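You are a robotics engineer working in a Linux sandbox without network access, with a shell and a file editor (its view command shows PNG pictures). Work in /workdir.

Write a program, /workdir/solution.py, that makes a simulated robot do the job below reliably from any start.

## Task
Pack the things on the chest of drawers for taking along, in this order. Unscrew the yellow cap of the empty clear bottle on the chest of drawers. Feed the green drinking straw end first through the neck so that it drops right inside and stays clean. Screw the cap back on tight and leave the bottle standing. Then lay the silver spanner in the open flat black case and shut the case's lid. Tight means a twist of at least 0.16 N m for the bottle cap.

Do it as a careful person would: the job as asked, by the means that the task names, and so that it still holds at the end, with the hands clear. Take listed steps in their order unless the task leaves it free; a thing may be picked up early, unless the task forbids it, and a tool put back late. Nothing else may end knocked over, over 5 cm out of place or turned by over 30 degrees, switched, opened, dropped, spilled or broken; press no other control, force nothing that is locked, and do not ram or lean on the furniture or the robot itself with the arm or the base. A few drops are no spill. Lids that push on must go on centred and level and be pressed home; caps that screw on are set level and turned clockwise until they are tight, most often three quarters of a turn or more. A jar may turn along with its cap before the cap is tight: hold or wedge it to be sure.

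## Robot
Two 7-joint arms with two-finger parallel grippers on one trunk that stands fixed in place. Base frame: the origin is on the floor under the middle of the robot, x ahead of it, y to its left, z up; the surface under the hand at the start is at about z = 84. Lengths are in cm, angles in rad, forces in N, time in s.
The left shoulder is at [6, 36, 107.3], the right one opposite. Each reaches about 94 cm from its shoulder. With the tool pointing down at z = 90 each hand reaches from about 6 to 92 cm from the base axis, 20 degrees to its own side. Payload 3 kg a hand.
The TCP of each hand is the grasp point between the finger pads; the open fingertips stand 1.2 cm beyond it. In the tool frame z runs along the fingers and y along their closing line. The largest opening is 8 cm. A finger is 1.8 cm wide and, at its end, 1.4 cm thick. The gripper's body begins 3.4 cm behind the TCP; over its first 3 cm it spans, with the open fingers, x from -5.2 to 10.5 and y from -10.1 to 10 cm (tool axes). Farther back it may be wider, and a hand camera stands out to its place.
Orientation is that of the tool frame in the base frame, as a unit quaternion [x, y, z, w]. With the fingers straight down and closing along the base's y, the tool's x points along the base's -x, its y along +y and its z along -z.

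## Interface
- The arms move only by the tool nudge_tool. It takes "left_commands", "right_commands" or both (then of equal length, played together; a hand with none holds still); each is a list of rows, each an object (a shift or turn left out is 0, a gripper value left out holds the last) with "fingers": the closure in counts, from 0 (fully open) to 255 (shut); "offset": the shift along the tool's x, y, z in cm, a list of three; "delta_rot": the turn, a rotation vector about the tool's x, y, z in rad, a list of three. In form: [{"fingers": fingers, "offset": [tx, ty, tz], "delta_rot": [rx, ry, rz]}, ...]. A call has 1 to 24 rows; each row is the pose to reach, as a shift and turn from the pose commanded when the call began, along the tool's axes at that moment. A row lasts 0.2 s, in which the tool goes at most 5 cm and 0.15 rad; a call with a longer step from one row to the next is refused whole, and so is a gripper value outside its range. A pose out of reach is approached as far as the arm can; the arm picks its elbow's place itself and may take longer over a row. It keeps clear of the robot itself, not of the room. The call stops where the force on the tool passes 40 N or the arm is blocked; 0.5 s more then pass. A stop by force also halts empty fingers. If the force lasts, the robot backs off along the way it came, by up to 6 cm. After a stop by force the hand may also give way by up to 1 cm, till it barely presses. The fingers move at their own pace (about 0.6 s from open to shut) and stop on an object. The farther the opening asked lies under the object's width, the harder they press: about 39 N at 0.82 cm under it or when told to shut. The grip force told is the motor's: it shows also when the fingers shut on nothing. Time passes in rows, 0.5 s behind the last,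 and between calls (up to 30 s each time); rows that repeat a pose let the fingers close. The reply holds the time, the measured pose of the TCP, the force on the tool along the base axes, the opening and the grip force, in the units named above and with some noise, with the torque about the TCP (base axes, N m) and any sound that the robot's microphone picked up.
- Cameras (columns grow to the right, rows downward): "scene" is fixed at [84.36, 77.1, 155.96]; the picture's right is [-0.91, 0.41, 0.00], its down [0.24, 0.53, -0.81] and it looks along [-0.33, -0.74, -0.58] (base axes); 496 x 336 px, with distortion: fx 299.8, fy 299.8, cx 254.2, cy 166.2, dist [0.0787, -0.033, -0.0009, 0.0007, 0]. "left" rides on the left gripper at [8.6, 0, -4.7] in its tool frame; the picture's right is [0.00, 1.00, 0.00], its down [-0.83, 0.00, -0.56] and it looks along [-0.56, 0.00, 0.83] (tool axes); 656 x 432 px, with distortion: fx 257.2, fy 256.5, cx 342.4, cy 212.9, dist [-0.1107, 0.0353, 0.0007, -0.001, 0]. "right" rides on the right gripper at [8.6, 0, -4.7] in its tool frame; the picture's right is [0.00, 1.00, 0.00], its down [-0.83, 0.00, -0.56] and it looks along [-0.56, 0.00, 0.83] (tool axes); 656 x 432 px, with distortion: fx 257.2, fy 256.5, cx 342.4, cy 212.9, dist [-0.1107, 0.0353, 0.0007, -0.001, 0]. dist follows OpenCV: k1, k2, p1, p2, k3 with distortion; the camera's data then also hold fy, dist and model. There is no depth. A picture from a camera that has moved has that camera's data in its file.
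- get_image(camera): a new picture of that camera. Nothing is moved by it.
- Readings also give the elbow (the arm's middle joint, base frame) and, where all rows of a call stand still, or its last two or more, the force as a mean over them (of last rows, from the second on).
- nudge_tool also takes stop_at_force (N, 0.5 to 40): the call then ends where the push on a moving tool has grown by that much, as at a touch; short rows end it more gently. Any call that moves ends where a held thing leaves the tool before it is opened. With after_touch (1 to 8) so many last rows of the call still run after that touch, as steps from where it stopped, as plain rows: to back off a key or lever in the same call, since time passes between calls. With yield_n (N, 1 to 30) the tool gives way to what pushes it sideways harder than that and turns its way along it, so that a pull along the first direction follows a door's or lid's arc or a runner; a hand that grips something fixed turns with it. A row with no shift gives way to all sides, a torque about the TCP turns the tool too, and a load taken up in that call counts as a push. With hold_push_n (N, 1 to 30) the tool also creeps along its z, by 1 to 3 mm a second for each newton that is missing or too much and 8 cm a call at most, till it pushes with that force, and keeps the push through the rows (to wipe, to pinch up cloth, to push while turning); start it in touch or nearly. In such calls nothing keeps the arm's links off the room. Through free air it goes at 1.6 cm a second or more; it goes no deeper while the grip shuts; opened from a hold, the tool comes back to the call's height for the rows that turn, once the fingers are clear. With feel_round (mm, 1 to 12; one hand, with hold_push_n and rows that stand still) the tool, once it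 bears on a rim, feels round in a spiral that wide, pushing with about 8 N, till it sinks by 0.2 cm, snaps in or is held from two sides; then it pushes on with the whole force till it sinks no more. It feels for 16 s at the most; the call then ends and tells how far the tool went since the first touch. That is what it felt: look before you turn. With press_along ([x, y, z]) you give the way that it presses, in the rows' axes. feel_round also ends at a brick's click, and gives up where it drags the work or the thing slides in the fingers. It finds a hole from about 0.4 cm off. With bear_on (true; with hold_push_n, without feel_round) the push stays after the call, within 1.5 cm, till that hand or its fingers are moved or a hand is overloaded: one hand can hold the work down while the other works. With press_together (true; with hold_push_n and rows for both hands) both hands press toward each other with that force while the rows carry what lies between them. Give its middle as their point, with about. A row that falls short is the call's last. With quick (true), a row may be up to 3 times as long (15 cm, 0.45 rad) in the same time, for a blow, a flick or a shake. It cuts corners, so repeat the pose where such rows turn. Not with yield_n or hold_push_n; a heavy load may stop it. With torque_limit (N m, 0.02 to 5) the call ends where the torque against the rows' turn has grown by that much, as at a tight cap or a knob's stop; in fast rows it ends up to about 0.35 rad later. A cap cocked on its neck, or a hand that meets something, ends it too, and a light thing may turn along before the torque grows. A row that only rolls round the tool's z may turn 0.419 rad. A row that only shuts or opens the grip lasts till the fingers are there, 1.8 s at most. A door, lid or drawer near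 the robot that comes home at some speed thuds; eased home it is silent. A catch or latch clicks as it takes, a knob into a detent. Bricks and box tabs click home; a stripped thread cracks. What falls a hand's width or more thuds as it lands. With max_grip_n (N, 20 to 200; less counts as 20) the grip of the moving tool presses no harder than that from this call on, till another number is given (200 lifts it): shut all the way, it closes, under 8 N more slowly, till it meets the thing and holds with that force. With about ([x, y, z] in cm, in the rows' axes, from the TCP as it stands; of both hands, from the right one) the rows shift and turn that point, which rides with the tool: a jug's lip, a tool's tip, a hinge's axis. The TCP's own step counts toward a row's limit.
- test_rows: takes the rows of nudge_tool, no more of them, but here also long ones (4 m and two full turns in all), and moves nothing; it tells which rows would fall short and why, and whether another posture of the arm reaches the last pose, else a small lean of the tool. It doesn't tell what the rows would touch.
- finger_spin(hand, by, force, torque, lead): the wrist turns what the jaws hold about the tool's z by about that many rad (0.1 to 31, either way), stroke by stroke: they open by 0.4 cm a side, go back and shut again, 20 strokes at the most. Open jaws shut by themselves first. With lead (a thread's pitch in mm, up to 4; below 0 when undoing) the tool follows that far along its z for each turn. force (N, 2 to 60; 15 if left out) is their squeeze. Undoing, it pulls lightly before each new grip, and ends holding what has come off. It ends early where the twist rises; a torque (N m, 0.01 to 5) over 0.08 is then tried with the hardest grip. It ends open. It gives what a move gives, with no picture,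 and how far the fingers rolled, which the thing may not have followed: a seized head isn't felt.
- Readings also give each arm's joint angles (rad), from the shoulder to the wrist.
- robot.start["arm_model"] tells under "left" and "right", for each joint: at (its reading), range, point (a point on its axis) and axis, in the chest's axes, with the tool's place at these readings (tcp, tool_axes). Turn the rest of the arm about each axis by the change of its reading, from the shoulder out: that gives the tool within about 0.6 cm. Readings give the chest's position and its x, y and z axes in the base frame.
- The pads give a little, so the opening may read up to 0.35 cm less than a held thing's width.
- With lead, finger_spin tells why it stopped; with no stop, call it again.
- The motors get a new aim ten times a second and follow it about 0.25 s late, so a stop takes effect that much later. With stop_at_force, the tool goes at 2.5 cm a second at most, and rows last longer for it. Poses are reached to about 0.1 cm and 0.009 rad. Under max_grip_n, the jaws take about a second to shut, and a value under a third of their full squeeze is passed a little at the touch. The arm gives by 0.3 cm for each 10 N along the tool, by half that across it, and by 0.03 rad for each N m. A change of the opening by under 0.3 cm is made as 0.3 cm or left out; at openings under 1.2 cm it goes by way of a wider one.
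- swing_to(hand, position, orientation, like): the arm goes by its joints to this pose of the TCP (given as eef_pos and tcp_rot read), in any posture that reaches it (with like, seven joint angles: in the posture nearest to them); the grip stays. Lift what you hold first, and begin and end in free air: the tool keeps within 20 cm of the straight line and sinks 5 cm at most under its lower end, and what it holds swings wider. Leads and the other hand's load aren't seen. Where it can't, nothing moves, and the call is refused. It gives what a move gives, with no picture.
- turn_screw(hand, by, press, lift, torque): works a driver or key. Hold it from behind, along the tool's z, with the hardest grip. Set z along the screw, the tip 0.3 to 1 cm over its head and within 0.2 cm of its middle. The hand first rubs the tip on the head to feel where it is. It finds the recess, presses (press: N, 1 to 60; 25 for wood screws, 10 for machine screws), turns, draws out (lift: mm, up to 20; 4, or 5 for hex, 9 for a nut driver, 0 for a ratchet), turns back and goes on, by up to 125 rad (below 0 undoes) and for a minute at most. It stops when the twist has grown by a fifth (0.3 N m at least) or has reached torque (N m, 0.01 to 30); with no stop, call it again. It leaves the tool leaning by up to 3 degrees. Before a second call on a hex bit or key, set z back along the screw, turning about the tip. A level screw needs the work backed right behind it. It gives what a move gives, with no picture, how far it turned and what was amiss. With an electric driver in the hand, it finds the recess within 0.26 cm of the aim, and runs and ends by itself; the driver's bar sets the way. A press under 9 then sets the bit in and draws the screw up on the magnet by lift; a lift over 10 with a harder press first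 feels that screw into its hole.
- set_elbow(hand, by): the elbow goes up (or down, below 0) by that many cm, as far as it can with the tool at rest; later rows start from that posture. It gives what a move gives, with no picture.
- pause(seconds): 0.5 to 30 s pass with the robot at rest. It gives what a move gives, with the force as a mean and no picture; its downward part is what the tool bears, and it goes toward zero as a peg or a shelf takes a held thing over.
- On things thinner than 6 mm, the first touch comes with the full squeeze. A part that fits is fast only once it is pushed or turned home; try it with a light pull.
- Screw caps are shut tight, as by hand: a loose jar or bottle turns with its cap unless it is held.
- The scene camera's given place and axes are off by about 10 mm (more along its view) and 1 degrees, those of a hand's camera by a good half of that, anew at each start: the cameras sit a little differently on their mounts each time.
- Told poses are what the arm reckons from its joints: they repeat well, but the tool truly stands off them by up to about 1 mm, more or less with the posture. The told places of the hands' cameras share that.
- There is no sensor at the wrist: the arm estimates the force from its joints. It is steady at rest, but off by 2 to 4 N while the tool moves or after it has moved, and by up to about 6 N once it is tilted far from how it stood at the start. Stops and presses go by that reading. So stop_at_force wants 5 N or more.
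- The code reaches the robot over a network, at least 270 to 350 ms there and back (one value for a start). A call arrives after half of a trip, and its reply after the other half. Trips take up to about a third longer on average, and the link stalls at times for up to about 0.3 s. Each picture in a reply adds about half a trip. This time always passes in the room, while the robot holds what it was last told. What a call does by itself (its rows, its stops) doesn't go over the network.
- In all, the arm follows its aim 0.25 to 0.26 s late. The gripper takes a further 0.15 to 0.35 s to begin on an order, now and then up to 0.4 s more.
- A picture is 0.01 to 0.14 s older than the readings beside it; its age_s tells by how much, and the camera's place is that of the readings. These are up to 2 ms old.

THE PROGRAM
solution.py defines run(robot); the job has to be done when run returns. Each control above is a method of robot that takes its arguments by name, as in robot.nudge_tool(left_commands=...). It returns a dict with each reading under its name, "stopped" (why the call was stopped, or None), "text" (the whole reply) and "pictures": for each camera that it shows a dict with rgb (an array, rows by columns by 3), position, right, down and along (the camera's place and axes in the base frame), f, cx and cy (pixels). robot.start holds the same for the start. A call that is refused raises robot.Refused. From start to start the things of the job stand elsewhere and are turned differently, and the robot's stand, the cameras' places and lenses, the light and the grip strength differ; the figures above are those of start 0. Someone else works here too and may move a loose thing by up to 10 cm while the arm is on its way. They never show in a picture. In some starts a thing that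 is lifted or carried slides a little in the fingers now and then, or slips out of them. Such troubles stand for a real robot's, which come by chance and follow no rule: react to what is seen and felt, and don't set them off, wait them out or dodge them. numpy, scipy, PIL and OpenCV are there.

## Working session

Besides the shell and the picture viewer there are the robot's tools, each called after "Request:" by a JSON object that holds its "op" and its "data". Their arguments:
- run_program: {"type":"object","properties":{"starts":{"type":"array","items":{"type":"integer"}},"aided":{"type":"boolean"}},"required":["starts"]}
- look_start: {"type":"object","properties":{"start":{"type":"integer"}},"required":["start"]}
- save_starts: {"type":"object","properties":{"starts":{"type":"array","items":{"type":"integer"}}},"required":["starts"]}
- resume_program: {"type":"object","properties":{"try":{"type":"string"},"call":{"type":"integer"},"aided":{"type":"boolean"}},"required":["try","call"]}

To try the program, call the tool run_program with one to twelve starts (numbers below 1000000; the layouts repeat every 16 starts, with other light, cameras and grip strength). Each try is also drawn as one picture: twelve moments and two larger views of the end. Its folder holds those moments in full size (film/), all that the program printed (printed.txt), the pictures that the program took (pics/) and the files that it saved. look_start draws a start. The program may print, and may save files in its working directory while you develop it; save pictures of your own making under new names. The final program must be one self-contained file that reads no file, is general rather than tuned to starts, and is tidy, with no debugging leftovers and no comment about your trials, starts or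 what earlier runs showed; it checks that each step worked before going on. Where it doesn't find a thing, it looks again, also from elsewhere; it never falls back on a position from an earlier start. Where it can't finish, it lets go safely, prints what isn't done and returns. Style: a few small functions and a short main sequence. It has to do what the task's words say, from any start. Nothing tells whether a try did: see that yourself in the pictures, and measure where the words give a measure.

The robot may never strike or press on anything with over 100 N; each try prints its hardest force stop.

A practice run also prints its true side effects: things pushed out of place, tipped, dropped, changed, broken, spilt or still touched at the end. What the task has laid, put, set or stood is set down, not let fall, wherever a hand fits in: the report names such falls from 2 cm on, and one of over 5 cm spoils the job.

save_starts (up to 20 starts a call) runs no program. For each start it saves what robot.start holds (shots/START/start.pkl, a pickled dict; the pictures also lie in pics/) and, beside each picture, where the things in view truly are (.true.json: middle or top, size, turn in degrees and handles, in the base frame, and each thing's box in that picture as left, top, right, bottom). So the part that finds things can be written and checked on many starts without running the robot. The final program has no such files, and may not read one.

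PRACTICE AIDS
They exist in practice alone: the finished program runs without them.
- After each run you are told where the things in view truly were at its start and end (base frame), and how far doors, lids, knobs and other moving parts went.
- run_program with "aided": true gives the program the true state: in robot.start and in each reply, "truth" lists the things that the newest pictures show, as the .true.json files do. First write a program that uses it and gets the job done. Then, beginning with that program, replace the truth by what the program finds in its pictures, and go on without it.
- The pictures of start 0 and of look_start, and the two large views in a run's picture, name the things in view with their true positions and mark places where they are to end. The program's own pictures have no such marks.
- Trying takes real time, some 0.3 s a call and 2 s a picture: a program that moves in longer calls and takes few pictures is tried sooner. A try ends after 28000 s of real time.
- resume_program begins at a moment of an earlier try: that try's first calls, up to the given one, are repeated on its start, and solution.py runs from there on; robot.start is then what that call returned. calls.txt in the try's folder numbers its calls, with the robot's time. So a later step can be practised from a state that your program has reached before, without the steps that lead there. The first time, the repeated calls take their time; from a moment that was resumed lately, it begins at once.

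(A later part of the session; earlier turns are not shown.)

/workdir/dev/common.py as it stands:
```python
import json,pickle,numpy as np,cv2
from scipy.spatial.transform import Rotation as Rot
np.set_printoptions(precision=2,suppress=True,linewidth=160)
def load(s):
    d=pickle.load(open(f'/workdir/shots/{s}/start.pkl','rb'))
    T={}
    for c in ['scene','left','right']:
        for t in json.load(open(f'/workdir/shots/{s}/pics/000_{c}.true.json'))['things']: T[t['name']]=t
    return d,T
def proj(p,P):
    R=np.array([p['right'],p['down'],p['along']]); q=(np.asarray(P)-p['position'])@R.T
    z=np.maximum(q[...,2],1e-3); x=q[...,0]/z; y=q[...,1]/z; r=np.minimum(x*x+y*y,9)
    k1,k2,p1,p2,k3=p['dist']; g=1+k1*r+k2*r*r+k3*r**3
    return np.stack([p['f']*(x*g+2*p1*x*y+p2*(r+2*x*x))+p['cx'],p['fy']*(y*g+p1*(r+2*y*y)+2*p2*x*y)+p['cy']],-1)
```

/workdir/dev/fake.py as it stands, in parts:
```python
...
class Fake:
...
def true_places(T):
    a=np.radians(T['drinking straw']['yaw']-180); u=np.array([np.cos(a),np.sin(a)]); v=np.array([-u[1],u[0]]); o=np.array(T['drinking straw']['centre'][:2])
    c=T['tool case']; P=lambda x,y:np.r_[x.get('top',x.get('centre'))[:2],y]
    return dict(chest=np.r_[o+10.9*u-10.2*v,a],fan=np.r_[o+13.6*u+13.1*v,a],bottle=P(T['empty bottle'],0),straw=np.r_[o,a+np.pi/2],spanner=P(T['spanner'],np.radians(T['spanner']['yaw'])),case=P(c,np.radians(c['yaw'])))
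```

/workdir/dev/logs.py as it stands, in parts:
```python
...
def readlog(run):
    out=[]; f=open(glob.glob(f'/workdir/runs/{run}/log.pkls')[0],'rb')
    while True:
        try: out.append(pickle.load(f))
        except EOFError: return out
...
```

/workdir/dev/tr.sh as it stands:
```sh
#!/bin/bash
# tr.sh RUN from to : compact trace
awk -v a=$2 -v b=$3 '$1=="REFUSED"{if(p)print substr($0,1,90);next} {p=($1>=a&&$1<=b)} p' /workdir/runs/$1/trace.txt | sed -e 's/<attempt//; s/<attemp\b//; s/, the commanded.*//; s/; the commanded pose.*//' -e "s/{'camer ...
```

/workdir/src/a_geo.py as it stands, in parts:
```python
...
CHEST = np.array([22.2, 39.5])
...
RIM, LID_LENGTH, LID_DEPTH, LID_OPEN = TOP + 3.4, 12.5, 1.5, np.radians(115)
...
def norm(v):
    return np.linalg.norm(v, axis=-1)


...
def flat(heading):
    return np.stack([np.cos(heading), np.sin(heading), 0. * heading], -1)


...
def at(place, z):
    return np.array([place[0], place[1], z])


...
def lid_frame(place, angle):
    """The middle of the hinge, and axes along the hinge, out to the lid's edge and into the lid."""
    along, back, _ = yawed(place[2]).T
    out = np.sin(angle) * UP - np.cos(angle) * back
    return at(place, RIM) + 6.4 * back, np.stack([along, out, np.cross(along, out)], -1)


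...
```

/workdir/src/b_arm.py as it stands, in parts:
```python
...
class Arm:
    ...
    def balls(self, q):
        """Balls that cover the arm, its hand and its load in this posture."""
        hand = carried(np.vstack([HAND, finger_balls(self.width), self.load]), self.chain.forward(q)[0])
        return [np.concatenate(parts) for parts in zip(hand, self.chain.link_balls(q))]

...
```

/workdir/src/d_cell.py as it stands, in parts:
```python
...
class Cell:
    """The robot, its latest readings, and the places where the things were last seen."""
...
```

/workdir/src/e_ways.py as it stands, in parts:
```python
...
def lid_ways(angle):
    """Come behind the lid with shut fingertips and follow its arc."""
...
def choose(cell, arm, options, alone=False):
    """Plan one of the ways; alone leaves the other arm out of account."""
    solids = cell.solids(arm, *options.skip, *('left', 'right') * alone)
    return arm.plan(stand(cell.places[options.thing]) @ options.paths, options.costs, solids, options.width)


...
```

View /workdir/dev/s.png

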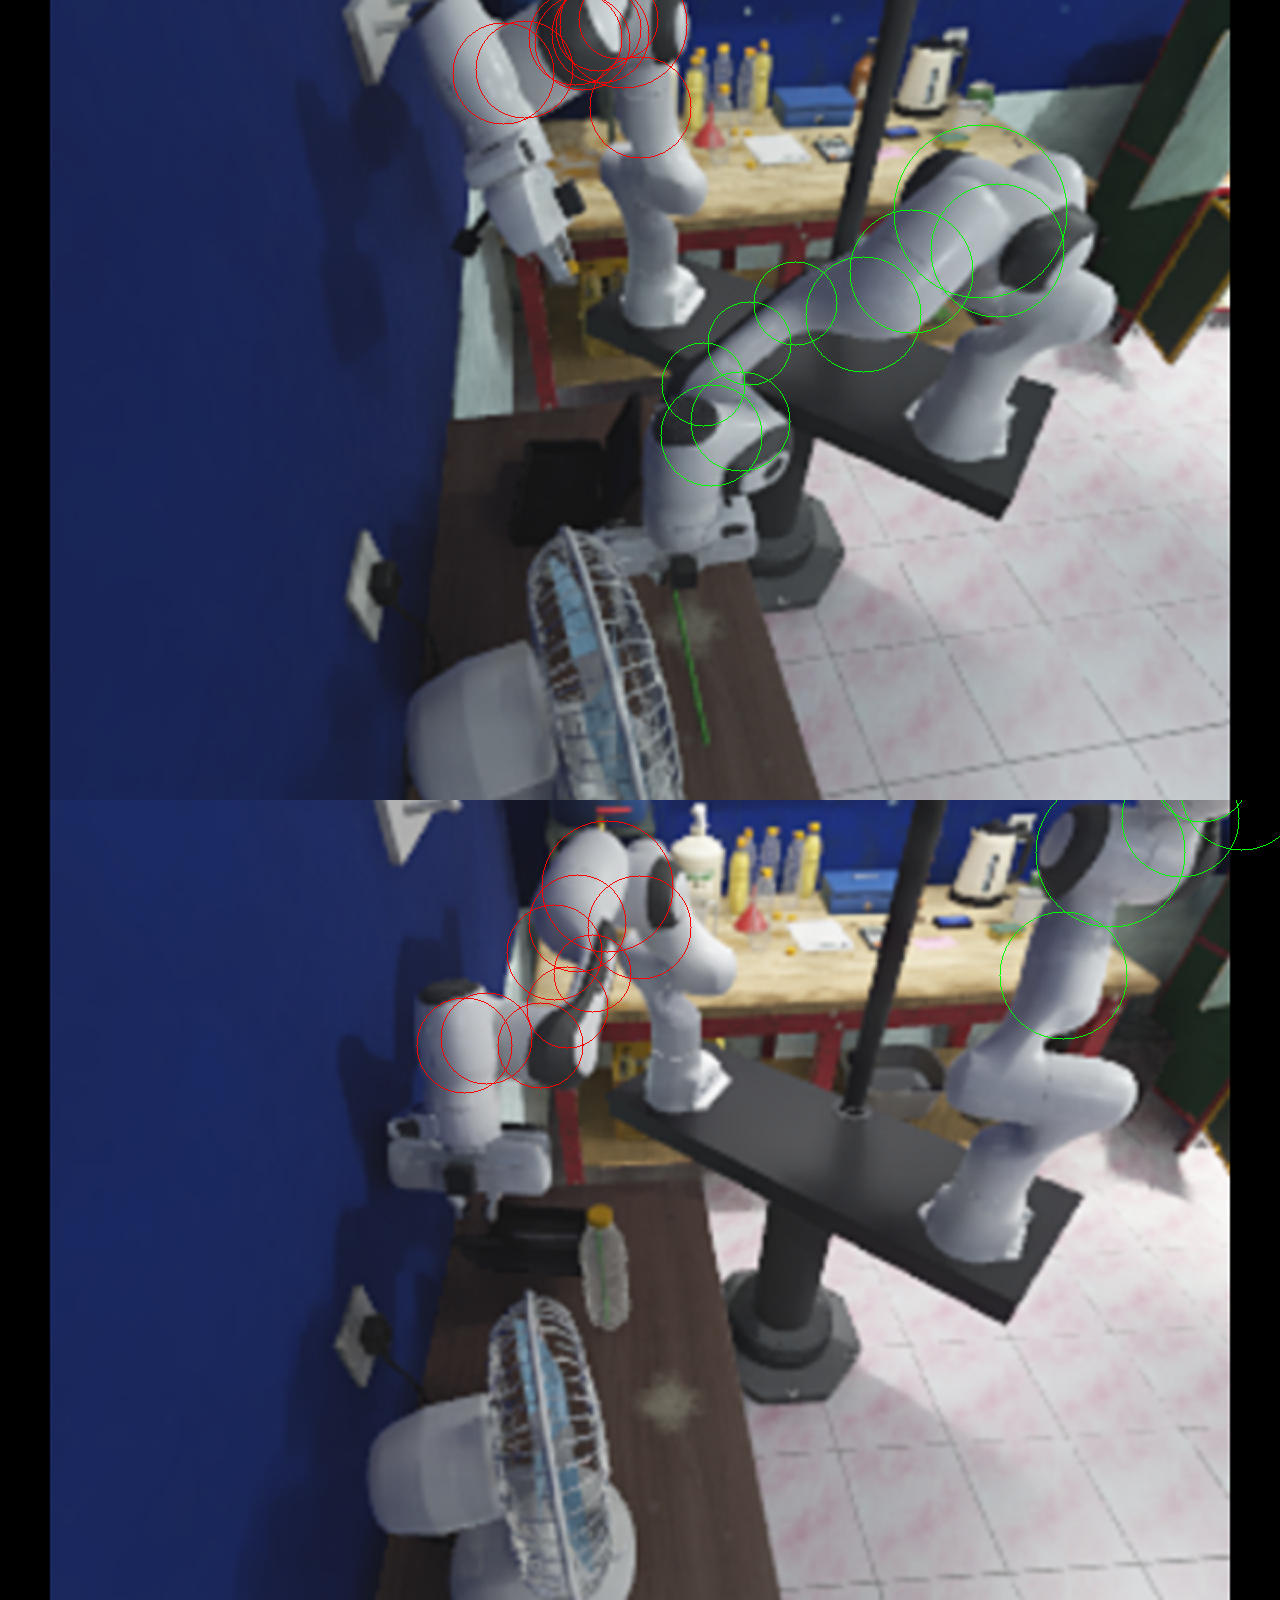

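```bash
cd /workdir && grep -h "pinch" runs/01[4-7]*/trace.txt | grep -v "w1\.[0-9]* g" | awk '{for(i=1;i<=NF;i++) if($i ~ /^w[0-9]/) printf "%s %s | ", $i, $(i+1)}'; echo; cat runs/017_start7/printed.txt; grep -n "screw_cap_on" runs/017_start7/trace.txt | cut -d' ' -f1 | head -1
```

```text
w0.68 g0.2 | w0.58 g1.3 | w0.58 g0.9 | w0.59 g1.4 | w0.61 g0.5 | w0.7 g0.0 | w0.62 g0.0 | w0.62 g0.2 | w0.68 g0.2 | w0.59 g1.4 | w0.61 g1.7 | w0.61 g1.3 | w0.63 g0.0 | w0.67 g0.0 | w0.7 g0.1 | w0.63 g0.1 | w0.67 g0.0 | w0.55 g1.0 | w0.59 g1.0 | 
screw_cap_on: the cap has not met the neck
screw_cap_on: the cap has not met the neck
Done.
132:130
```

```bash
cd /workdir && dev/tr.sh 017_start7 126 200 170
```

```text
126 t274.9 grip<let_go<feed_straw L [40.96,27.66,107.63] F[0.6,-0.7,0.6] w3.34 g0.0 
127 t277.0 move<withdraw<let_go<feed_straw L  [44.91,34.56,112.53] F[1.9,1.0,0.1] w3.34 g0.1 
128 t277.0 picture<feed_straw L [44.91,34.56,112.53] F[1.9,1.0,0.1] w3.34 g0.1  pic37
129 t277.0 picture<feed_straw R [50.69,12.69,124.39] F[-1.1,0.6,-0.1] w3.0 g41.1  pic38
130 t282.0 swing<approach<hold_bottle<screw_cap_on L  [45.81,29.46,109.04] F[2.5,-0.5,1.3] w3.34 g0.0  dq0.08
131 t285.1 swing<approach<hold_bottle<screw_cap_on L  [47.32,27.38,111.13] F[1.7,0.1,-0.5] w3.34 g0.1  dq0.12
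132 t287.3 swing<approach<hold_bottle<screw_cap_on L  [46.12,36.72,101.0] F[3.6,0.6,0.0] w3.34 g0.0  dq0.05
133 t288.9 move<approach<hold_bottle<screw_cap_on L  [46.08,36.78,101.0] F[1.4,-1.4,-0.3] w8.0 g0.0 
134 t288.9 picture<look_again<approach<hold_bottle<screw_cap_on L [46.08,36.78,101.0] F[1.4,-1.4,-0.3] w8.0 g0.0  pic39
135 t291.1 move<approach<hold_bottle<screw_cap_on L  [43.63,32.51,98.52] F[3.0,-1.1,1.2] w8.0 g0.0 
136 t291.1 picture<look_again<approach<hold_bottle<screw_cap_on L [43.63,32.51,98.52] F[3.0,-1.1,1.2] w8.0 g0.0  pic40
137 t293.2 move<hold_bottle<screw_cap_on L  [40.53,27.3,97.93] F[2.0,2.2,-1.0] w8.0 g0.0 
138 t295.7 grip<hold_bottle<screw_cap_on L {max_grip_n: 20} [40.54,27.33,97.94] F[2.0,2.3,-0.5] w5.62 g15.3 
REFUSED swing_to it found no way there; nothing moved
139 t297.7 swing<approach<screw_cap_on R  [46.12,20.1,118.38] F[-0.7,-1.7,0.5] w3.0 g42.0  dq0.00
REFUSED swing_to it found no way there; nothing moved
140 t299.4 swing<approach<screw_cap_on R  [43.42,23.59,115.6] F[-0.6,-1.2,0.5] w3.0 g42.2  dq0.01
REFUSED swing_to it found no way there; nothing moved
141 t300.9 swing<approach<screw_cap_on R  [41.92,25.3,114.31] F[-0.8,-0.4,-0.5] w3.0 g41.5  dq0.02
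REFUSED swing_to it found no way there; nothing moved
142 t302.5 move<approach<screw_cap_on R  [41.65,25.55,114.05] F[0.0,-0.3,0.5] w3.0 g41.7 
143 t303.6 move<approach<screw_cap_on R  [41.64,25.56,114.06] F[0.0,-0.2,0.4] w3.0 g41.4 
144 t303.6 picture<look_again<approach<screw_cap_on R [41.64,25.56,114.06] F[0.0,-0.2,0.4] w3.0 g41.4  pic41
145 t305.4 move<approach<screw_cap_on R  [41.67,25.58,113.96] F[-0.2,-0.1,0.6] w3.0 g41.7 
146 t305.4 picture<look_again<approach<screw_cap_on R [41.67,25.58,113.96] F[-0.2,-0.1,0.6] w3.0 g41.7  pic42
147 t307.1 move<screw_cap_on R  [41.56,25.66,113.85] F[-0.3,0.8,0.4] w3.0 g41.7 
148 t310.6 move<touch<screw_cap_on R {stop_at_force: 5} [41.59,25.65,111.34] F[-0.8,-0.9,1.4] w3.0 g41.5 
149 t311.6 move<withdraw<recover R  [41.34,25.9,111.11] F[0.1,-0.4,0.9] w3.0 g41.9 
150 t313.1 grip<let_go<recover L [40.58,27.31,97.95] F[1.2,0.7,-0.5] w7.96 g0.1 
151 t315.2 move<withdraw<let_go<recover L  [46.12,36.9,100.96] F[1.5,-0.9,-0.4] w7.96 g0.1 
152 t316.5 move<approach<hold_bottle<screw_cap_on L  [46.16,36.6,101.06] F[0.5,0.4,1.3] w7.96 g0.1 
153 t316.5 picture<look_again<approach<hold_bottle<screw_cap_on L [46.16,36.6,101.06] F[0.5,0.4,1.3] w7.96 g0.1  pic43
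154 t318.7 move<approach<hold_bottle<screw_cap_on L  [43.52,32.56,98.45] F[2.9,0.9,1.8] w7.96 g0.0 
155 t318.7 picture<look_again<approach<hold_bottle<screw_cap_on L [43.52,32.56,98.45] F[2.9,0.9,1.8] w7.96 g0.0  pic44
156 t320.9 move<hold_bottle<screw_cap_on L  [40.63,27.32,98.06] F[1.6,0.0,-0.6] w7.96 g0.0 
157 t323.1 grip<hold_bottle<screw_cap_on L {max_grip_n: 20} [40.6,27.34,98.05] F[1.5,0.0,0.2] w5.72 g18.4 
REFUSED swing_to it found no way there; nothing moved
REFUSED swing_to it found no way there; nothing moved
REFUSED swing_to it found no way there; nothing moved
REFUSED swing_to it found no way there; nothing moved
158 t325.9 move<approach<screw_cap_on R  [41.33,25.91,111.11] F[-0.6,-0.9,-0.5] w3.0 g41.4 
REFUSED swing_to it found no way there; nothing moved
REFUSED swing_to it found no way there; nothing moved
REFUSED swing_to it found no way there; nothing moved
REFUSED swing_to it found no way there; nothing moved
159 t328.6 move<approach<screw_cap_on R  [41.33,25.91,111.11] F[-0.6,-0.9,-0.4] w3.0 g41.5 
REFUSED swing_to it found no way there; nothing moved
REFUSED swing_to it found no way there; nothing moved
REFUSED swing_to it found no way there; nothing moved
REFUSED swing_to it found no way there; nothing moved
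160 t331.2 move<approach<screw_cap_on R  [41.33,25.91,111.11] F[-0.6,-1.0,-0.4] w3.0 g42.0 
REFUSED swing_to it found no way there; nothing moved
REFUSED swing_to it found no way there; nothing moved
REFUSED swing_to it found no way there; nothing moved
REFUSED swing_to it found no way there; nothing moved
161 t333.8 move<approach<screw_cap_on R  [41.33,25.91,111.11] F[-0.7,-0.9,-0.4] w3.0 g41.4 
REFUSED swing_to it found no way there; nothing moved
REFUSED swing_to it found no way there; nothing moved
REFUSED swing_to it found no way there; nothing moved
162 t336.0 move<approach<screw_cap_on R  [41.33,25.91,111.11] F[-0.6,-0.9,-0.5] w3.0 g41.8 
REFUSED swing_to it found no way there; nothing moved
REFUSED swing_to it found no way there; nothing moved
REFUSED swing_to it found no way there; nothing moved
163 t338.2 move<approach<screw_cap_on R  [41.33,25.91,111.11] F[-0.7,-0.9,-0.5] w3.0 g41.9 
REFUSED swing_to it found no way there; nothing moved
REFUSED swing_to it found no way there; nothing moved
164 t340.1 move<approach<screw_cap_on R  [41.33,25.91,111.11] F[-0.7,-0.9,-0.5] w3.0 g41.6 
REFUSED swing_to it found no way there; nothing moved
165 t341.5 move<approach<screw_cap_on R  [41.33,25.91,111.11] F[-0.7,-0.9,-0.5] w3.0 g42.1 
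166 t342.6 move<approach<screw_cap_on R  [41.33,25.91,111.11] F[-0.7,-0.9,-0.5] w3.0 g42.1 
167 t342.6 picture<look_again<approach<screw_cap_on R [41.33,25.91,111.11] F[-0.7,-0.9,-0.5] w3.0 g42.1  pic45
168 t344.4 move<approach<screw_cap_on R  [41.33,25.91,111.11] F[-0.7,-0.9,-0.4] w3.0 g41.8 
169 t344.4 picture<look_again<approach<screw_cap_on R [41.33,25.91,111.11] F[-0.7,-0.9,-0.4] w3.0 g41.8  pic46
170 t346.1 move<screw_cap_on R  [41.33,25.91,111.11] F[-0.7,-0.9,-0.5] w3.0 g41.8 
171 t349.6 move<touch<screw_cap_on R {stop_at_force: 5} [41.3,25.93,108.58] F[0.9,0.0,0.7] w3.0 g42.1 
172 t350.9 move<withdraw<recover R  [40.9,26.38,109.53] F[-0.6,-0.4,-0.2] w3.0 g41.7 
173 t352.3 grip<let_go<recover L [40.61,27.34,98.05] F[1.6,0.1,-0.3] w7.96 g0.2 
174 t354.4 move<withdraw<let_go<recover L  [46.12,36.91,101.02] F[2.4,0.0,-0.8] w7.96 g0.0 
175 t355.7 move<approach<hold_bottle<screw_cap_on L  [46.22,36.77,101.0] F[2.3,-0.1,-1.6] w7.96 g0.2 
176 t355.7 picture<look_again<approach<hold_bottle<screw_cap_on L [46.22,36.77,101.0] F[2.3,-0.1,-1.6] w7.96 g0.2  pic47
177 t357.8 move<approach<hold_bottle<screw_cap_on L  [43.65,32.5,98.49] F[2.5,1.1,-1.2] w7.96 g0.0 
178 t357.8 picture<look_again<approach<hold_bottle<screw_cap_on L [43.65,32.5,98.49] F[2.5,1.1,-1.2] w7.96 g0.0  pic48
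179 t360.1 move<hold_bottle<screw_cap_on L  [40.63,27.37,97.95] F[1.3,0.9,-0.9] w7.96 g0.1 
180 t362.3 grip<hold_bottle<screw_cap_on L {max_grip_n: 20} [40.63,27.39,97.96] F[1.3,0.4,-0.3] w5.7 g18.7 
REFUSED swing_to it found no way there; nothing moved
REFUSED swing_to it found no way there; nothing moved
REFUSED swing_to it found no way there; nothing moved
REFUSED swing_to it found no way there; nothing moved
181 t365.0 move<approach<screw_cap_on R  [40.89,26.38,109.53] F[-0.5,-1.2,0.3] w3.0 g41.8 
REFUSED swing_to it found no way there; nothing moved
REFUSED swing_to it found no way there; nothing moved
REFUSED swing_to it found no way there; nothing moved
REFUSED swing_to it found no way there; nothing moved
182 t367.6 move<approach<screw_cap_on R  [40.89,26.38,109.53] F[-0.5,-1.1,0.3] w3.0 g41.8 
REFUSED swing_to it found no way there; nothing moved
REFUSED swing_to it found no way there; nothing moved
REFUSED swing_to it found no way there; nothing moved
REFUSED swing_to it found no way there; nothing moved
183 t370.2 move<approach<screw_cap_on R  [40.89,26.38,109.53] F[-0.5,-1.2,0.2] w3.0 g42.1 
REFUSED swing_to it found no way there; nothing moved
REFUSED swing_to it found no way there; nothing moved
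REFUSED swing_to it found no way there; nothing moved
REFUSED swing_to it found no way there; nothing moved
184 t372.8 move<approach<screw_cap_on R  [40.89,26.38,109.53] F[-0.5,-1.1,0.2] w3.0 g41.6 
REFUSED swing_to it found no way there; nothing moved
REFUSED swing_to it found no way there; nothing moved
REFUSED swing_to it found no way there; nothing moved
185 t374.9 move<approach<screw_cap_on R  [40.89,26.38,109.53] F[-0.5,-1.1,0.2] w3.0 g42.0 
REFUSED swing_to it found no way there; nothing moved
REFUSED swing_to it found no way there; nothing moved
REFUSED swing_to it found no way there; nothing moved
186 t377.1 move<approach<screw_cap_on R  [40.89,26.38,109.53] F[-0.5,-1.2,0.2] w3.0 g42.4 
REFUSED swing_to it found no way there; nothing moved
REFUSED swing_to it found no way there; nothing moved
187 t379.0 move<approach<screw_cap_on R  [40.89,26.38,109.53] F[-0.5,-1.1,0.3] w3.0 g41.8 
REFUSED swing_to it found no way there; nothing moved
188 t380.5 move<approach<screw_cap_on R  [40.89,26.38,109.53] F[-0.5,-1.2,0.3] w3.0 g42.0 
189 t381.6 move<approach<screw_cap_on R  [40.89,26.38,109.53] F[-0.5,-1.2,0.3] w3.0 g42.3 
190 t381.6 picture<look_again<approach<screw_cap_on R [40.89,26.38,109.53] F[-0.5,-1.2,0.3] w3.0 g42.3  pic49
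191 t383.3 move<approach<screw_cap_on R  [40.89,26.38,109.53] F[-0.5,-1.1,0.3] w3.0 g41.3 
192 t383.3 picture<look_again<approach<screw_cap_on R [40.89,26.38,109.53] F[-0.5,-1.1,0.3] w3.0 g41.3  pic50
193 t385.1 move<screw_cap_on R  [40.53,26.96,108.07] F[-0.9,-0.9,-0.3] w3.0 g42.0 
194 t387.5 move<touch<screw_cap_on R {stop_at_force: 5} [40.47,26.95,107.07] F[-1.1,-2.0,2.0] w3.0 g41.6 {stopped: "row 8 (right hand): FORCE
195 t426.1 spin<screw_cap_on R {by: 12,force: 25,lead: 3,torque: 0.4} [40.42,27.01,106.78] F[-0.8,-1.6,0.0] w4.65 g0.1 {stopped: the twist at the wrist rose to the torque
196 t427.6 grip<let_go<screw_cap_on R [40.42,27.01,106.78] F[-0.8,-1.6,0.0] w7.94 g0.1 
197 t428.9 move<withdraw<let_go<screw_cap_on R  [40.46,26.92,109.28] F[-0.2,-0.3,-0.8] w7.94 g0.1 
198 t430.2 grip<let_go<screw_cap_on L [40.62,27.38,97.95] F[1.6,-1.0,0.3] w8.0 g0.0 
199 t432.3 move<withdraw<let_go<screw_cap_on L  [46.21,36.89,100.97] F[1.3,0.0,0.4] w8.0 g0.1 
200 t432.3 picture<screw_cap_on R [40.43,26.92,109.27] F[-0.9,-0.6,-1.4] w7.94 g0.1  pic51
```

```bash
cd /workdir/dev && cat > t_gap.py <<'E'
from logs import *
from fake import *
def gaps(run,pic):
    log=readlog(run); r=Fake(int(run.split('start')[1])%16,Chain); c=Cell(r); c.read.update(log[pic]['read'])
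    (a,ra),(b,rb)=[arm.balls(arm.q) for arm in c.arms]
    D=norm(a[:,None]-b[None])-ra[:,None]-rb[None]
    o=np.dstack(np.unravel_index(np.argsort(D.ravel()),D.shape))[0][:4]
    print(run,pic,c.right.pos,'n',len(a),[(int(i),int(j),round(D[i,j],1)) for i,j in o],c.left.q)
if __name__=='__main__':
    for run,pics in eval(sys.argv[1]):
        for p in pics: gaps(run,p)
E
python t_gap.py "[('017_start7',(41,45,49,51)),('017_start4',(17,18,33,34))]"; grep -n "3[01][0-9]\.[0-9]" ../runs/017_start7/calls.txt | head -20 | cut -c1-400
```

```text
017_start7 41 [ 41.64  25.56 114.06] n 37 [(33, 0, np.float64(0.1)), (33, 1, np.float64(0.3)), (33, 2, np.float64(1.6)), (33, 3, np.float64(1.7))] [ 0.16  0.08 -0.36  2.42  0.81  1.69 -2.68]
017_start7 45 [ 41.33  25.91 111.11] n 37 [(33, 1, np.float64(-0.3)), (33, 18, np.float64(0.3)), (33, 0, np.float64(0.8)), (33, 3, np.float64(1.3))] [ 0.14  0.08 -0.34  2.41  0.8   1.69 -2.69]
017_start7 49 [ 40.89  26.38 109.53] n 37 [(33, 18, np.float64(-0.6)), (33, 1, np.float64(-0.4)), (32, 20, np.float64(0.8)), (33, 3, np.float64(1.2))] [ 0.11  0.08 -0.31  2.42  0.8   1.69 -2.68]
017_start7 51 [ 40.43  26.92 109.27] n 37 [(32, 18, np.float64(5.2)), (29, 34, np.float64(5.4)), (32, 20, np.float64(6.6)), (32, 1, np.float64(7.1))] [-0.01  0.24 -0.38  2.11  0.7   1.91 -2.71]
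017_start4 17 [ 69.35   2.55 112.91] n 37 [(34, 12, np.float64(4.6)), (34, 13, np.float64(6.3)), (14, 22, np.float64(6.5)), (34, 10, np.float64(7.2))] [ 0.13  0.53  0.19  1.87  1.82  1.   -2.44]
017_start4 18 [ 69.38   3.15 110.61] n 37 [(34, 12, np.float64(3.3)), (14, 22, np.float64(4.1)), (34, 13, np.float64(4.5)), (14, 23, np.float64(5.3))] [ 0.13  0.53  0.19  1.87  1.82  1.   -2.44]
017_start4 33 [ 69.21   3.25 110.6 ] n 37 [(34, 12, np.float64(3.6)), (14, 22, np.float64(4.7)), (34, 13, np.float64(4.7)), (14, 23, np.float64(5.7))] [ 0.17  0.52  0.14  1.88  1.83  1.02 -2.43]
017_start4 34 [ 69.14   3.25 112.99] n 37 [(14, 12, np.float64(10.5)), (14, 22, np.float64(10.6)), (14, 23, np.float64(10.8)), (14, 24, np.float64(11.2))] [ 0.04  0.34  0.07  2.08  1.72  1.18 -2.42]
141:141 300.9 s swing_to
142:142 302.5 s nudge_tool
143:143 303.6 s nudge_tool
144:144 304.0 s get_image
145:145 305.4 s nudge_tool
146:146 305.7 s get_image
147:147 307.1 s nudge_tool
148:148 310.6 s nudge_tool
149:149 311.6 s nudge_tool
150:150 313.1 s nudge_tool
151:151 315.2 s nudge_tool
152:152 316.5 s nudge_tool
153:153 316.9 s get_image
154:154 318.7 s nudge_tool
155:155 319.1 s get_image
```

```bash
cd /workdir/dev && cat > t_lid.py <<'E'
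from logs import *
from fake import *
import time
for n in eval(sys.argv[1]):
    r=Fake(n,Chain); c=Cell(r); c.places=true_places(r.T); P=c.places
    hinge,ax=lid_frame(P['case'],LID_OPEN); u=flat(P['chest'][2]); wall=at(P['chest'],0)@u+CHEST[0]+2
    corners=[wall-(hinge+ax@[s*9.5,12.5,-1.5])@u for s in(1,-1)]
    t=time.time(); o=lid_ways(LID_OPEN); out=[]
    for arm in (c.right,c.left):
        ch=[choose(c,arm,o,alone=True) for _ in range(2)]
        out.append([None if x is None else (round(float(x.room),1),round(float(o.costs[x.index]),1)) for x in ch])
    print(n,P['case'],'rel yaw',round(np.degrees((P['case'][2]+np.pi/2-P['chest'][2]+np.pi)%(2*np.pi)-np.pi)),'corners to wall',np.array(corners),out,f'{time.time()-t:.1f}s',len(o.paths))
E
python t_lid.py "range(16)"; cat ../runs/017_start9/printed.txt; grep -E "pull_case|lower_lid" ../runs/017_start9/trace.txt | cut -c1-150 | head -50
```

```text
0 [ 56.5  -10.4   -2.08] rel yaw 16 corners to wall [ 7.64 12.88] [[(3.0, 0.4), (3.0, 0.4)], [(3.0, 0.4), (3.0, 0.4)]] 0.7s 406
1 [ 58.3 -17.   -0.7] rel yaw 95 corners to wall [13.55 32.48] [[(3.0, 0.0), (3.0, 0.0)], [(3.0, 0.4), (3.0, 0.4)]] 1.4s 406
2 [ 62.8  -23.9    2.57] rel yaw -78 corners to wall [25.35  6.76] [[(3.0, 0.0), (3.0, 0.0)], [(3.0, 1.0), (3.0, 1.0)]] 1.3s 406
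3 [67.8  -9.7   0.63] rel yaw 171 corners to wall [31.72 34.69] [[(2.7, 0.4), (2.7, 0.4)], [(3.0, 1.1), (3.0, 1.1)]] 1.7s 406
4 [ 65.5  -15.2   -0.96] rel yaw 80 corners to wall [ 6.44 25.15] [[(1.5, 1.0), (1.5, 1.0)], [None, None]] 0.5s 406
5 [ 60.   -18.6    0.28] rel yaw 151 corners to wall [21.32 30.54] [[(3.0, 0.4), (3.0, 0.4)], [(3.0, 0.4), (3.0, 0.4)]] 1.7s 406
6 [ 64.9  -19.9    1.27] rel yaw -152 corners to wall [31.14 22.22] [[(3.0, 0.0), (3.0, 0.0)], [(3.0, 0.4), (3.0, 0.4)]] 1.7s 406
7 [55.4  34.4  -1.43] rel yaw 8 corners to wall [0.46 3.11] [[None, None], [None, None]] 0.4s 406
8 [ 65.7  -16.2   -0.42] rel yaw 111 corners to wall [13.02 30.75] [[(3.0, 0.4), (3.0, 0.4)], [(3.0, 0.4), (3.0, 0.4)]] 1.4s 406
9 [ 67.   -17.5   -2.44] rel yaw -5 corners to wall [3.21 1.55] [[None, None], [None, None]] 0.4s 406
10 [ 69.6 -19.   -1.5] rel yaw 49 corners to wall [ 1.7  16.04] [[(3.0, 1.0), (3.0, 1.0)], [None, None]] 0.4s 406
11 [ 71.9  -13.6    1.59] rel yaw -134 corners to wall [30.56 16.89] [[(3.0, 0.0), (3.0, 0.0)], [(3.0, 0.4), (3.0, 0.4)]] 1.6s 406
12 [ 65.8  -14.8   -2.36] rel yaw 0 corners to wall [10.04 10.04] [[(3.0, 1.0), (3.0, 1.0)], [None, None]] 0.5s 406
13 [ 63.3  -25.5    2.71] rel yaw -70 corners to wall [21.75  3.89] [[(2.8, 0.4), (2.8, 0.4)], [(3.0, 1.5), (3.0, 1.5)]] 1.1s 406
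14 [68.9 -4.   2.9] rel yaw -59 corners to wall [19.98  3.69] [[(3.0, 0.6), (3.0, 0.6)], [(3.0, 0.4), (3.0, 0.4)]] 1.5s 406
15 [ 57.1  -15.1    2.13] rel yaw -103 corners to wall [31.24 12.73] [[(3.0, 0.0), (3.0, 0.0)], [(3.0, 0.0), (3.0, 0.0)]] 1.7s 406
lay_spanner: the spanner has moved
shut_lid: no hand can get at the case
shut_lid: the case has moved
Done.
160 t352.5 swing<travel<approach<pull_case<lower_lid<shut_lid<attempt R  [65.56, -15.64, 99.02] F[0.1, 3.2, 0.2] w1.76 g0.0  dq0.00
161 t354.1 move<approach<pull_case<lower_lid<shut_lid<attempt R  [65.56, -15.64, 99.01] F[-0.7, 3.8, 1.7] w0.0 g22.3 
162 t354.1 picture<picture<look_again<approach<pull_case<lower_lid<shut R {'camera': 'right'} [65.56, -15.64, 99.01] F[-0.7, 3.8, 1.7] w0.0 g22.3  pic
163 t356.5 move<approach<pull_case<lower_lid<shut_lid<attempt R  [65.43, -15.79, 92.02] F[-1.2, 2.5, 1.4] w0.0 g22.4 
164 t356.5 picture<picture<look_again<approach<pull_case<lower_lid<shut R {'camera': 'right'} [65.43, -15.79, 92.02] F[-1.2, 2.5, 1.4] w0.0 g22.4  pic
165 t360.8 move<pull_case<lower_lid<shut_lid<attempt R  [61.26, -11.2, 86.93] F[0.9, 2.4, 1.0] w0.0 g22.2 
166 t362.9 move<withdraw<pull_case<lower_lid<shut_lid<attempt R  [61.27, -11.16, 99.02] F[0.7, 2.6, -1.4] w0.0 g22.0 
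167 t362.9 picture<picture<look_again<pull_case<lower_lid<shut_lid<atte R {'camera': 'right'} [61.27, -11.16, 99.02] F[0.7, 2.6, -1.4] w0.0 g22.0  pic
168 t366.1 swing<travel<approach<pull_case<lower_lid<shut_lid<attempt R  [63.12, -13.11, 98.98] F[-0.3, 2.9, 0.5] w0.0 g22.2  dq0.00
169 t367.2 move<approach<pull_case<lower_lid<shut_lid<attempt R  [63.12, -13.12, 99.0] F[-0.4, 3.0, 0.5] w0.0 g22.0 
170 t367.2 picture<picture<look_again<approach<pull_case<lower_lid<shut R {'camera': 'right'} [63.12, -13.12, 99.0] F[-0.4, 3.0, 0.5] w0.0 g22.0  pic5
171 t369.5 move<approach<pull_case<lower_lid<shut_lid<attempt R  [63.16, -12.9, 92.04] F[-0.5, 3.0, 1.2] w0.0 g21.3 
172 t369.5 picture<picture<look_again<approach<pull_case<lower_lid<shut R {'camera': 'right'} [63.16, -12.9, 92.04] F[-0.5, 3.0, 1.2] w0.0 g21.3  pic5
173 t373.8 move<pull_case<lower_lid<shut_lid<attempt R  [58.68, -8.1, 87.03] F[1.1, 1.9, 0.2] w0.0 g22.2 
174 t375.7 move<withdraw<pull_case<lower_lid<shut_lid<attempt R  [58.81, -8.17, 98.96] F[1.0, 2.1, -1.0] w0.0 g21.2 
175 t375.7 picture<picture<look_again<pull_case<lower_lid<shut_lid<atte R {'camera': 'right'} [58.81, -8.17, 98.96] F[1.0, 2.1, -1.0] w0.0 g21.2  pic5
176 t379.4 swing<travel<approach<lower_lid<shut_lid<attempt R  [70.43, -22.16, 106.03] F[-0.2, 2.5, -0.5] w0.0 g21.7  dq0.00
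177 t381.2 move<approach<lower_lid<shut_lid<attempt R  [70.55, -22.34, 106.0] F[0.2, 4.3, -1.2] w0.0 g21.5 
178 t381.2 picture<picture<look_again<approach<lower_lid<shut_lid<attem R {'camera': 'right'} [70.55, -22.34, 106.0] F[0.2, 4.3, -1.2] w0.0 g21.5  pic
179 t383.2 move<approach<lower_lid<shut_lid<attempt R  [70.84, -22.91, 102.61] F[1.0, 2.4, -0.6] w0.0 g22.1 
180 t383.2 picture<picture<look_again<approach<lower_lid<shut_lid<attem R {'camera': 'right'} [70.84, -22.91, 102.61] F[1.0, 2.4, -0.6] w0.0 g22.1  pi
181 t389.8 move<lower_lid<shut_lid<attempt R  [62.99, -13.38, 97.33] F[1.4, 4.1, -1.6] w0.0 g22.1 
182 t392.5 move<lower_lid<shut_lid<attempt R  [59.7, -9.67, 92.7] F[2.0, 4.7, 0.3] w0.0 g21.6 
183 t394.1 move<lift<lower_lid<shut_lid<attempt R  [59.69, -9.71, 98.77] F[-0.1, 3.9, -0.9] w0.0 g22.0 
```

```bash
cd /workdir/dev && cat t_conf.py; sed -n 1,40p t_det.py; cat ov.py
```

```text
from ov import *
def thing_of(l):
    t=l['tag']; r=l['read']
    if 'search' in t or 'survey' in t or 'watch' in t or not t: return None
    if 'pick_stra' in t: return 'straw'
    if 'lay_sp' in t: return 'case' if min(r['right_width'],r['left_width'])<1.2 else 'spanner'
    if 'pick_sp' in t: return 'spanner'
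    if 'lid' in t or 'pull' in t: return 'case'
    if t.startswith('feed') and l['cam']=='left': return None
    if 'feed_st' in t and 'approach' in t and r['left_width']<3: return 'straw'
    return 'bottle'
for run in sys.argv[1:]:
    log=readlog(run); out={}
    for i,l in enumerate(log):
        n=thing_of(l)
        if not n or i<15: continue
        v=getview(log,i); c=Cell.__new__(Cell); c.places=dict(l['places']); c.lid=l['lid']; T=l['truth']
        t=truth_place(T,n); c.capped=norm(np.array(T['bottle cap']['centre'])-at(truth_place(T,'bottle'),106))<.7
        c.places[n]=t+[.15,-.15,0]; ok=c.confirm(n,[v]); e=norm(err(n,c.places[n],T)[:2]); s=c.scorer(n,[v],c.places[n][None])(False,c.places[n][None])[0]
        miss=0
        for a in (0,1.57,3.14,4.71):
            c.places[n]=t+3*flat(a+t[2]); miss+=c.confirm(n,[v]) and norm(err(n,c.places[n],T)[:2])>1
        out.setdefault(n,[]).append(f"{i}:{e:.2f}/{s:.2f}"+('' if ok else '!')+'m'*miss)
    for n,x in out.items(): print(run[4:],n,' '.join(x))
from logs import *
import time,os
def truth_place(T,n):
    x={'bottle':lambda:T['empty bottle'],'straw':lambda:T['drinking straw'],'spanner':lambda:T['spanner'],'case':lambda:T.get('tool case/top') or T['tool case']}[n]()
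    return at(x.get('top',x.get('centre')),np.radians(x['yaw']+90*(n=='straw')))
def err(n,p,T):
    t=truth_place(T,n); mod=360 if n=='case' else 180; e=(at(p-t,0)@yawed(t[2]))[:2]
    return np.r_[e,0 if n=='bottle' else (np.degrees(p[2]-t[2])+mod/2)%mod-mod/2]
def _match(c,n,views,reach=None):
    k=KINDS[n]; P=c.anywhere(k.spacing,np.radians(k.headings))
    if reach is not None: P=np.vstack([c.places[n],P[norm(P[:,:2]-c.places[n][:2])<reach]])
    return refine(c.scorer(n,views,P),P,k.step)
Cell.match=_match; SURE={n:k.sure for n,k in KINDS.items()}
def setup(run):
    log=readlog(run); V=mkviews(log); f=f'/tmp/mount_{run}.pkl'
    if not os.path.exists(f):
        pickle.dump({c:calibrate([v for v,l in zip(V,log) if l['cam']==c])[0] for c in('left','right')},open(f,'wb'))
    mounts=pickle.load(open(f,'rb')); mounts['scene']=np.zeros(6)
    c=Cell.__new__(Cell); c.places=dict(log[-1]['places']); c.lid=LID_OPEN; c.capped=True
    return log,mkviews(log,mounts),c,log[-1]['truth']
RUNS=[os.path.basename(r) for r in sorted(glob.glob('/workdir/runs/01[45]_*'),key=lambda r:int(r.split('start')[1])) if not r.endswith('start6')]
if __name__=='__main__':
  for run in RUNS:
    log,V,c,T=setup(run); W=[v for v,l in zip(V,log) if l['cam']!='scene']; out=f'{run[9:]:>2}'
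    for n in('bottle','straw','spanner','case'):
        t=time.time(); p,s=c.match(n,W); out+=f' |{n[:3]} '+' '.join(f'{x:5.2f}' for x in err(n,p,T))+f' s{s:.2f} {time.time()-t:.1f}s'
    print(out)
from t_det import truth_place,err
from logs import *
def getview(log,i):
    mounts={l['cam']:l['mount'] for l in log}; l=log[i]; v=View(l['pic'],mounts[l['cam']],l['balls']); v.learn_wood(log[-1]['places']['chest']); return v
def drawcase(im,v,place,lid,col,k=1):
    for c,h,_,A in [solid(at(place,TOP+1.7),(*CASE,1.7),0,yawed(place[2])),*lid_solids(place,lid)]:
        P=grid((-1,1),(-1,1),(-1,1))
        for a,b in itertools.combinations(P,2):
            if np.abs(a-b).sum()==2: cv2.polylines(im,[np.int32(v.pixels(c+(np.linspace(a,b,8)*h)@A.T)*k*16)],False,col,1,cv2.LINE_AA,4)
def lidangle(l): 
    x=l['truth'].get('tool case lid',{}); return l['lid']
if __name__=='__main__':
    ims=[]
    for run,idx in eval(sys.argv[1]):
        log=readlog(run)
        for i in idx:
            v=getview(log,i); im=np.ascontiguousarray(v.rgb[:,:,::-1]); im=np.uint8(255*(im/255)**.7); cu=np.uint8(np.dstack([v.cue(sys.argv[2])*255]*2+[np.maximum(v.cue(sys.argv[2])*255,(1-v.free)*120)]))
            drawcase(cu,v,truth_place(log[i]['truth'],'case'),log[i]['lid'],(0,255,0)); ims+=[label(im,f'{run[4:]} {i}'),cu]
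    sheet(ims,4,480,1)
```

```bash
cd /workdir/dev && sed -i "s/t.startswith('feed') and l\['cam'\]=='left'/t.startswith('feed') and l['cam']=='left'/" t_conf.py && timeout 550 python t_conf.py 017_start4 017_start5 017_start6 017_start7 017_start9 2>&1 | tail -30; grep -h "search" ../runs/017_start[4-9]/trace.txt | grep pic[0-9] | awk '{print $1,$2,$3,$NF}' | sed 's/picture<picture<look<//' | head -60
```

```text
start4 bottle 15:0.38/0.58 16:0.34/0.53 17:0.11/0.54 18:0.10/0.60 21:0.06/0.50 25:0.09/0.46 27:0.06/0.46 29:0.06/0.52 30:0.25/0.74 31:0.23/0.74 32:0.09/0.62 33:0.07/0.60 34:0.04/0.63 35:0.35/0.58
start4 straw 22:0.24/0.98 23:0.17/0.93
start4 spanner 36:0.27/0.69 37:0.16/0.71 40:0.09/0.88
start4 case 38:0.36/0.82 39:0.38/0.70mm 41:0.20/0.73 42:0.13/0.63 43:0.23/0.62 44:0.13/0.54m
start5 bottle 15:0.28/0.59 16:0.28/0.55 17:0.12/0.50 18:0.08/0.57 21:0.08/0.49 25:0.07/0.46 27:0.07/0.46 29:0.07/0.48 30:0.27/0.76 31:0.30/0.73 32:0.04/0.56 33:0.03/0.58 34:0.02/0.58 35:0.21/0.59
start5 straw 22:0.25/0.97m 23:0.27/0.96m
start5 spanner 36:0.05/0.67 37:0.17/0.30m 40:0.14/0.79
start5 case 38:0.38/0.74 39:0.46/0.69m 41:0.01/0.78 42:0.27/0.76 43:0.17/0.65 44:0.71/0.68m
start6 bottle 15:0.25/0.64 16:0.27/0.66 17:0.16/0.62 18:0.25/0.58 19:0.30/0.47 20:0.23/0.56 21:0.25/0.62 24:0.20/0.67 28:0.26/0.61 30:0.24/0.62 32:0.20/0.66 33:0.14/0.71 34:0.10/0.68 35:0.24/0.62 36:0.19/0.65 37:0.17/0.63 38:0.22/0.57 39:0.20/0.65 40:0.22/0.65 41:0.23/0.63
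start6 straw 25:0.23/0.98 26:0.24/0.97
start6 spanner 42:0.14/0.62 43:0.21/0.13! 50:0.10/0.70 51:0.45/0.43 54:0.36/0.89
start6 case 52:0.35/0.75 53:0.22/0.76m 55:0.31/0.78m 56:0.27/0.86m 57:0.21/0.72m 58:0.39/0.76
start7 bottle 15:0.03/0.68 16:0.03/0.72 17:0.02/0.68 18:0.11/0.59 19:0.10/0.56 20:0.02/0.50 21:0.05/0.53 24:0.21/0.12! 28:0.21/0.12! 33:0.21/0.12! 38:0.21/0.11! 39:0.13/0.59 40:0.12/0.50m 41:0.20/0.47 42:0.23/0.47 43:0.09/0.56 44:0.08/0.41 45:0.15/0.43 46:0.14/0.44 47:0.01/0.37m 48:0.06/0.41 49:0.12/0.45 50:0.11/0.44 51:0.12/0.52 52:0.06/0.37 53:0.03/0.67 54:0.05/0.71 55:0.05/0.68
start7 straw 25:0.20/0.93 26:0.17/0.86
start7 spanner 56:0.08/0.54 57:0.21/0.12!m 66:0.11/0.69
start7 case 61:0.22/0.63 62:0.24/0.44m 67:0.47/0.81m 68:0.51/0.87 69:0.39/0.74 70:0.22/0.81 71:0.29/0.75m 72:0.04/0.86m 73:0.18/0.89
start9 bottle 15:0.07/0.65 16:0.04/0.68 17:0.16/0.65 18:0.22/0.51 19:0.23/0.49 20:0.10/0.51 21:0.04/0.54 24:0.14/0.59 28:0.18/0.54 30:0.19/0.54 32:0.18/0.55 33:0.09/0.69 34:0.10/0.71 35:0.06/0.60 36:0.04/0.62 37:0.02/0.64 38:0.18/0.49 39:0.04/0.66 40:0.05/0.69 41:0.08/0.67
start9 straw 25:0.33/0.93m 26:0.28/0.85m
start9 spanner 42:0.30/0.63 43:0.79/0.53m 47:0.32/0.66 48:0.39/0.60 51:0.45/0.74
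start9 case 49:0.08/0.71m 50:0.22/0.67mm 52:0.23/0.82 53:0.54/0.85 54:0.32/0.81 55:0.26/0.83 56:0.26/0.86 57:0.15/0.83 58:0.03/0.77 59:0.26/0.76 60:0.41/0.70m 64:0.08/0.79 65:0.10/0.83
139 t322.7 search<look_again<approach<pick_spanner pic44
141 t326.6 search<look_again<approach<pick_spanner pic45
143 t329.0 search<look_again<approach<pick_spanner pic46
154 t348.8 search<recover<attempt pic47
156 t352.6 search<recover<attempt pic48
158 t355.1 search<recover<attempt pic49
97 t214.1 search<look_again<feed_straw<attempt pic29
99 t217.4 search<look_again<feed_straw<attempt pic30
101 t220.0 search<look_again<feed_straw<attempt pic31
111 t240.2 search<look_again<feed_straw<attempt pic34
116 t253.2 search<look_again<feed_straw<attempt pic35
120 t260.1 search<look_again<feed_straw<attempt pic36
229 t494.8 search<look_again<approach<pick_spanner pic58
231 t498.5 search<look_again<approach<pick_spanner pic59
233 t501.2 search<look_again<approach<pick_spanner pic60
245 t519.8 search<look_again<approach<lay_spanner< pic63
248 t526.0 search<look_again<approach<lay_spanner< pic64
250 t529.4 search<look_again<approach<lay_spanner< pic65
136 t315.6 search<look_again<approach<pick_spanner pic44
138 t319.5 search<look_again<approach<pick_spanner pic45
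140 t322.1 search<look_again<approach<pick_spanner pic46
188 t399.8 search<look_again<approach<shut_lid<att pic61
190 t403.8 search<look_again<approach<shut_lid<att pic62
192 t406.3 search<look_again<approach<shut_lid<att pic63
```

```bash
cd /workdir/dev && python ov.py "[('017_start7',(57,)),('017_start6',(43,)),('017_start5',(37,)),('017_start9',(43,))]" steel && cp s.png s1.png && python logs.py 017_start7 "(24,28,62,47)" 2 656
```

```text
(no output)
```

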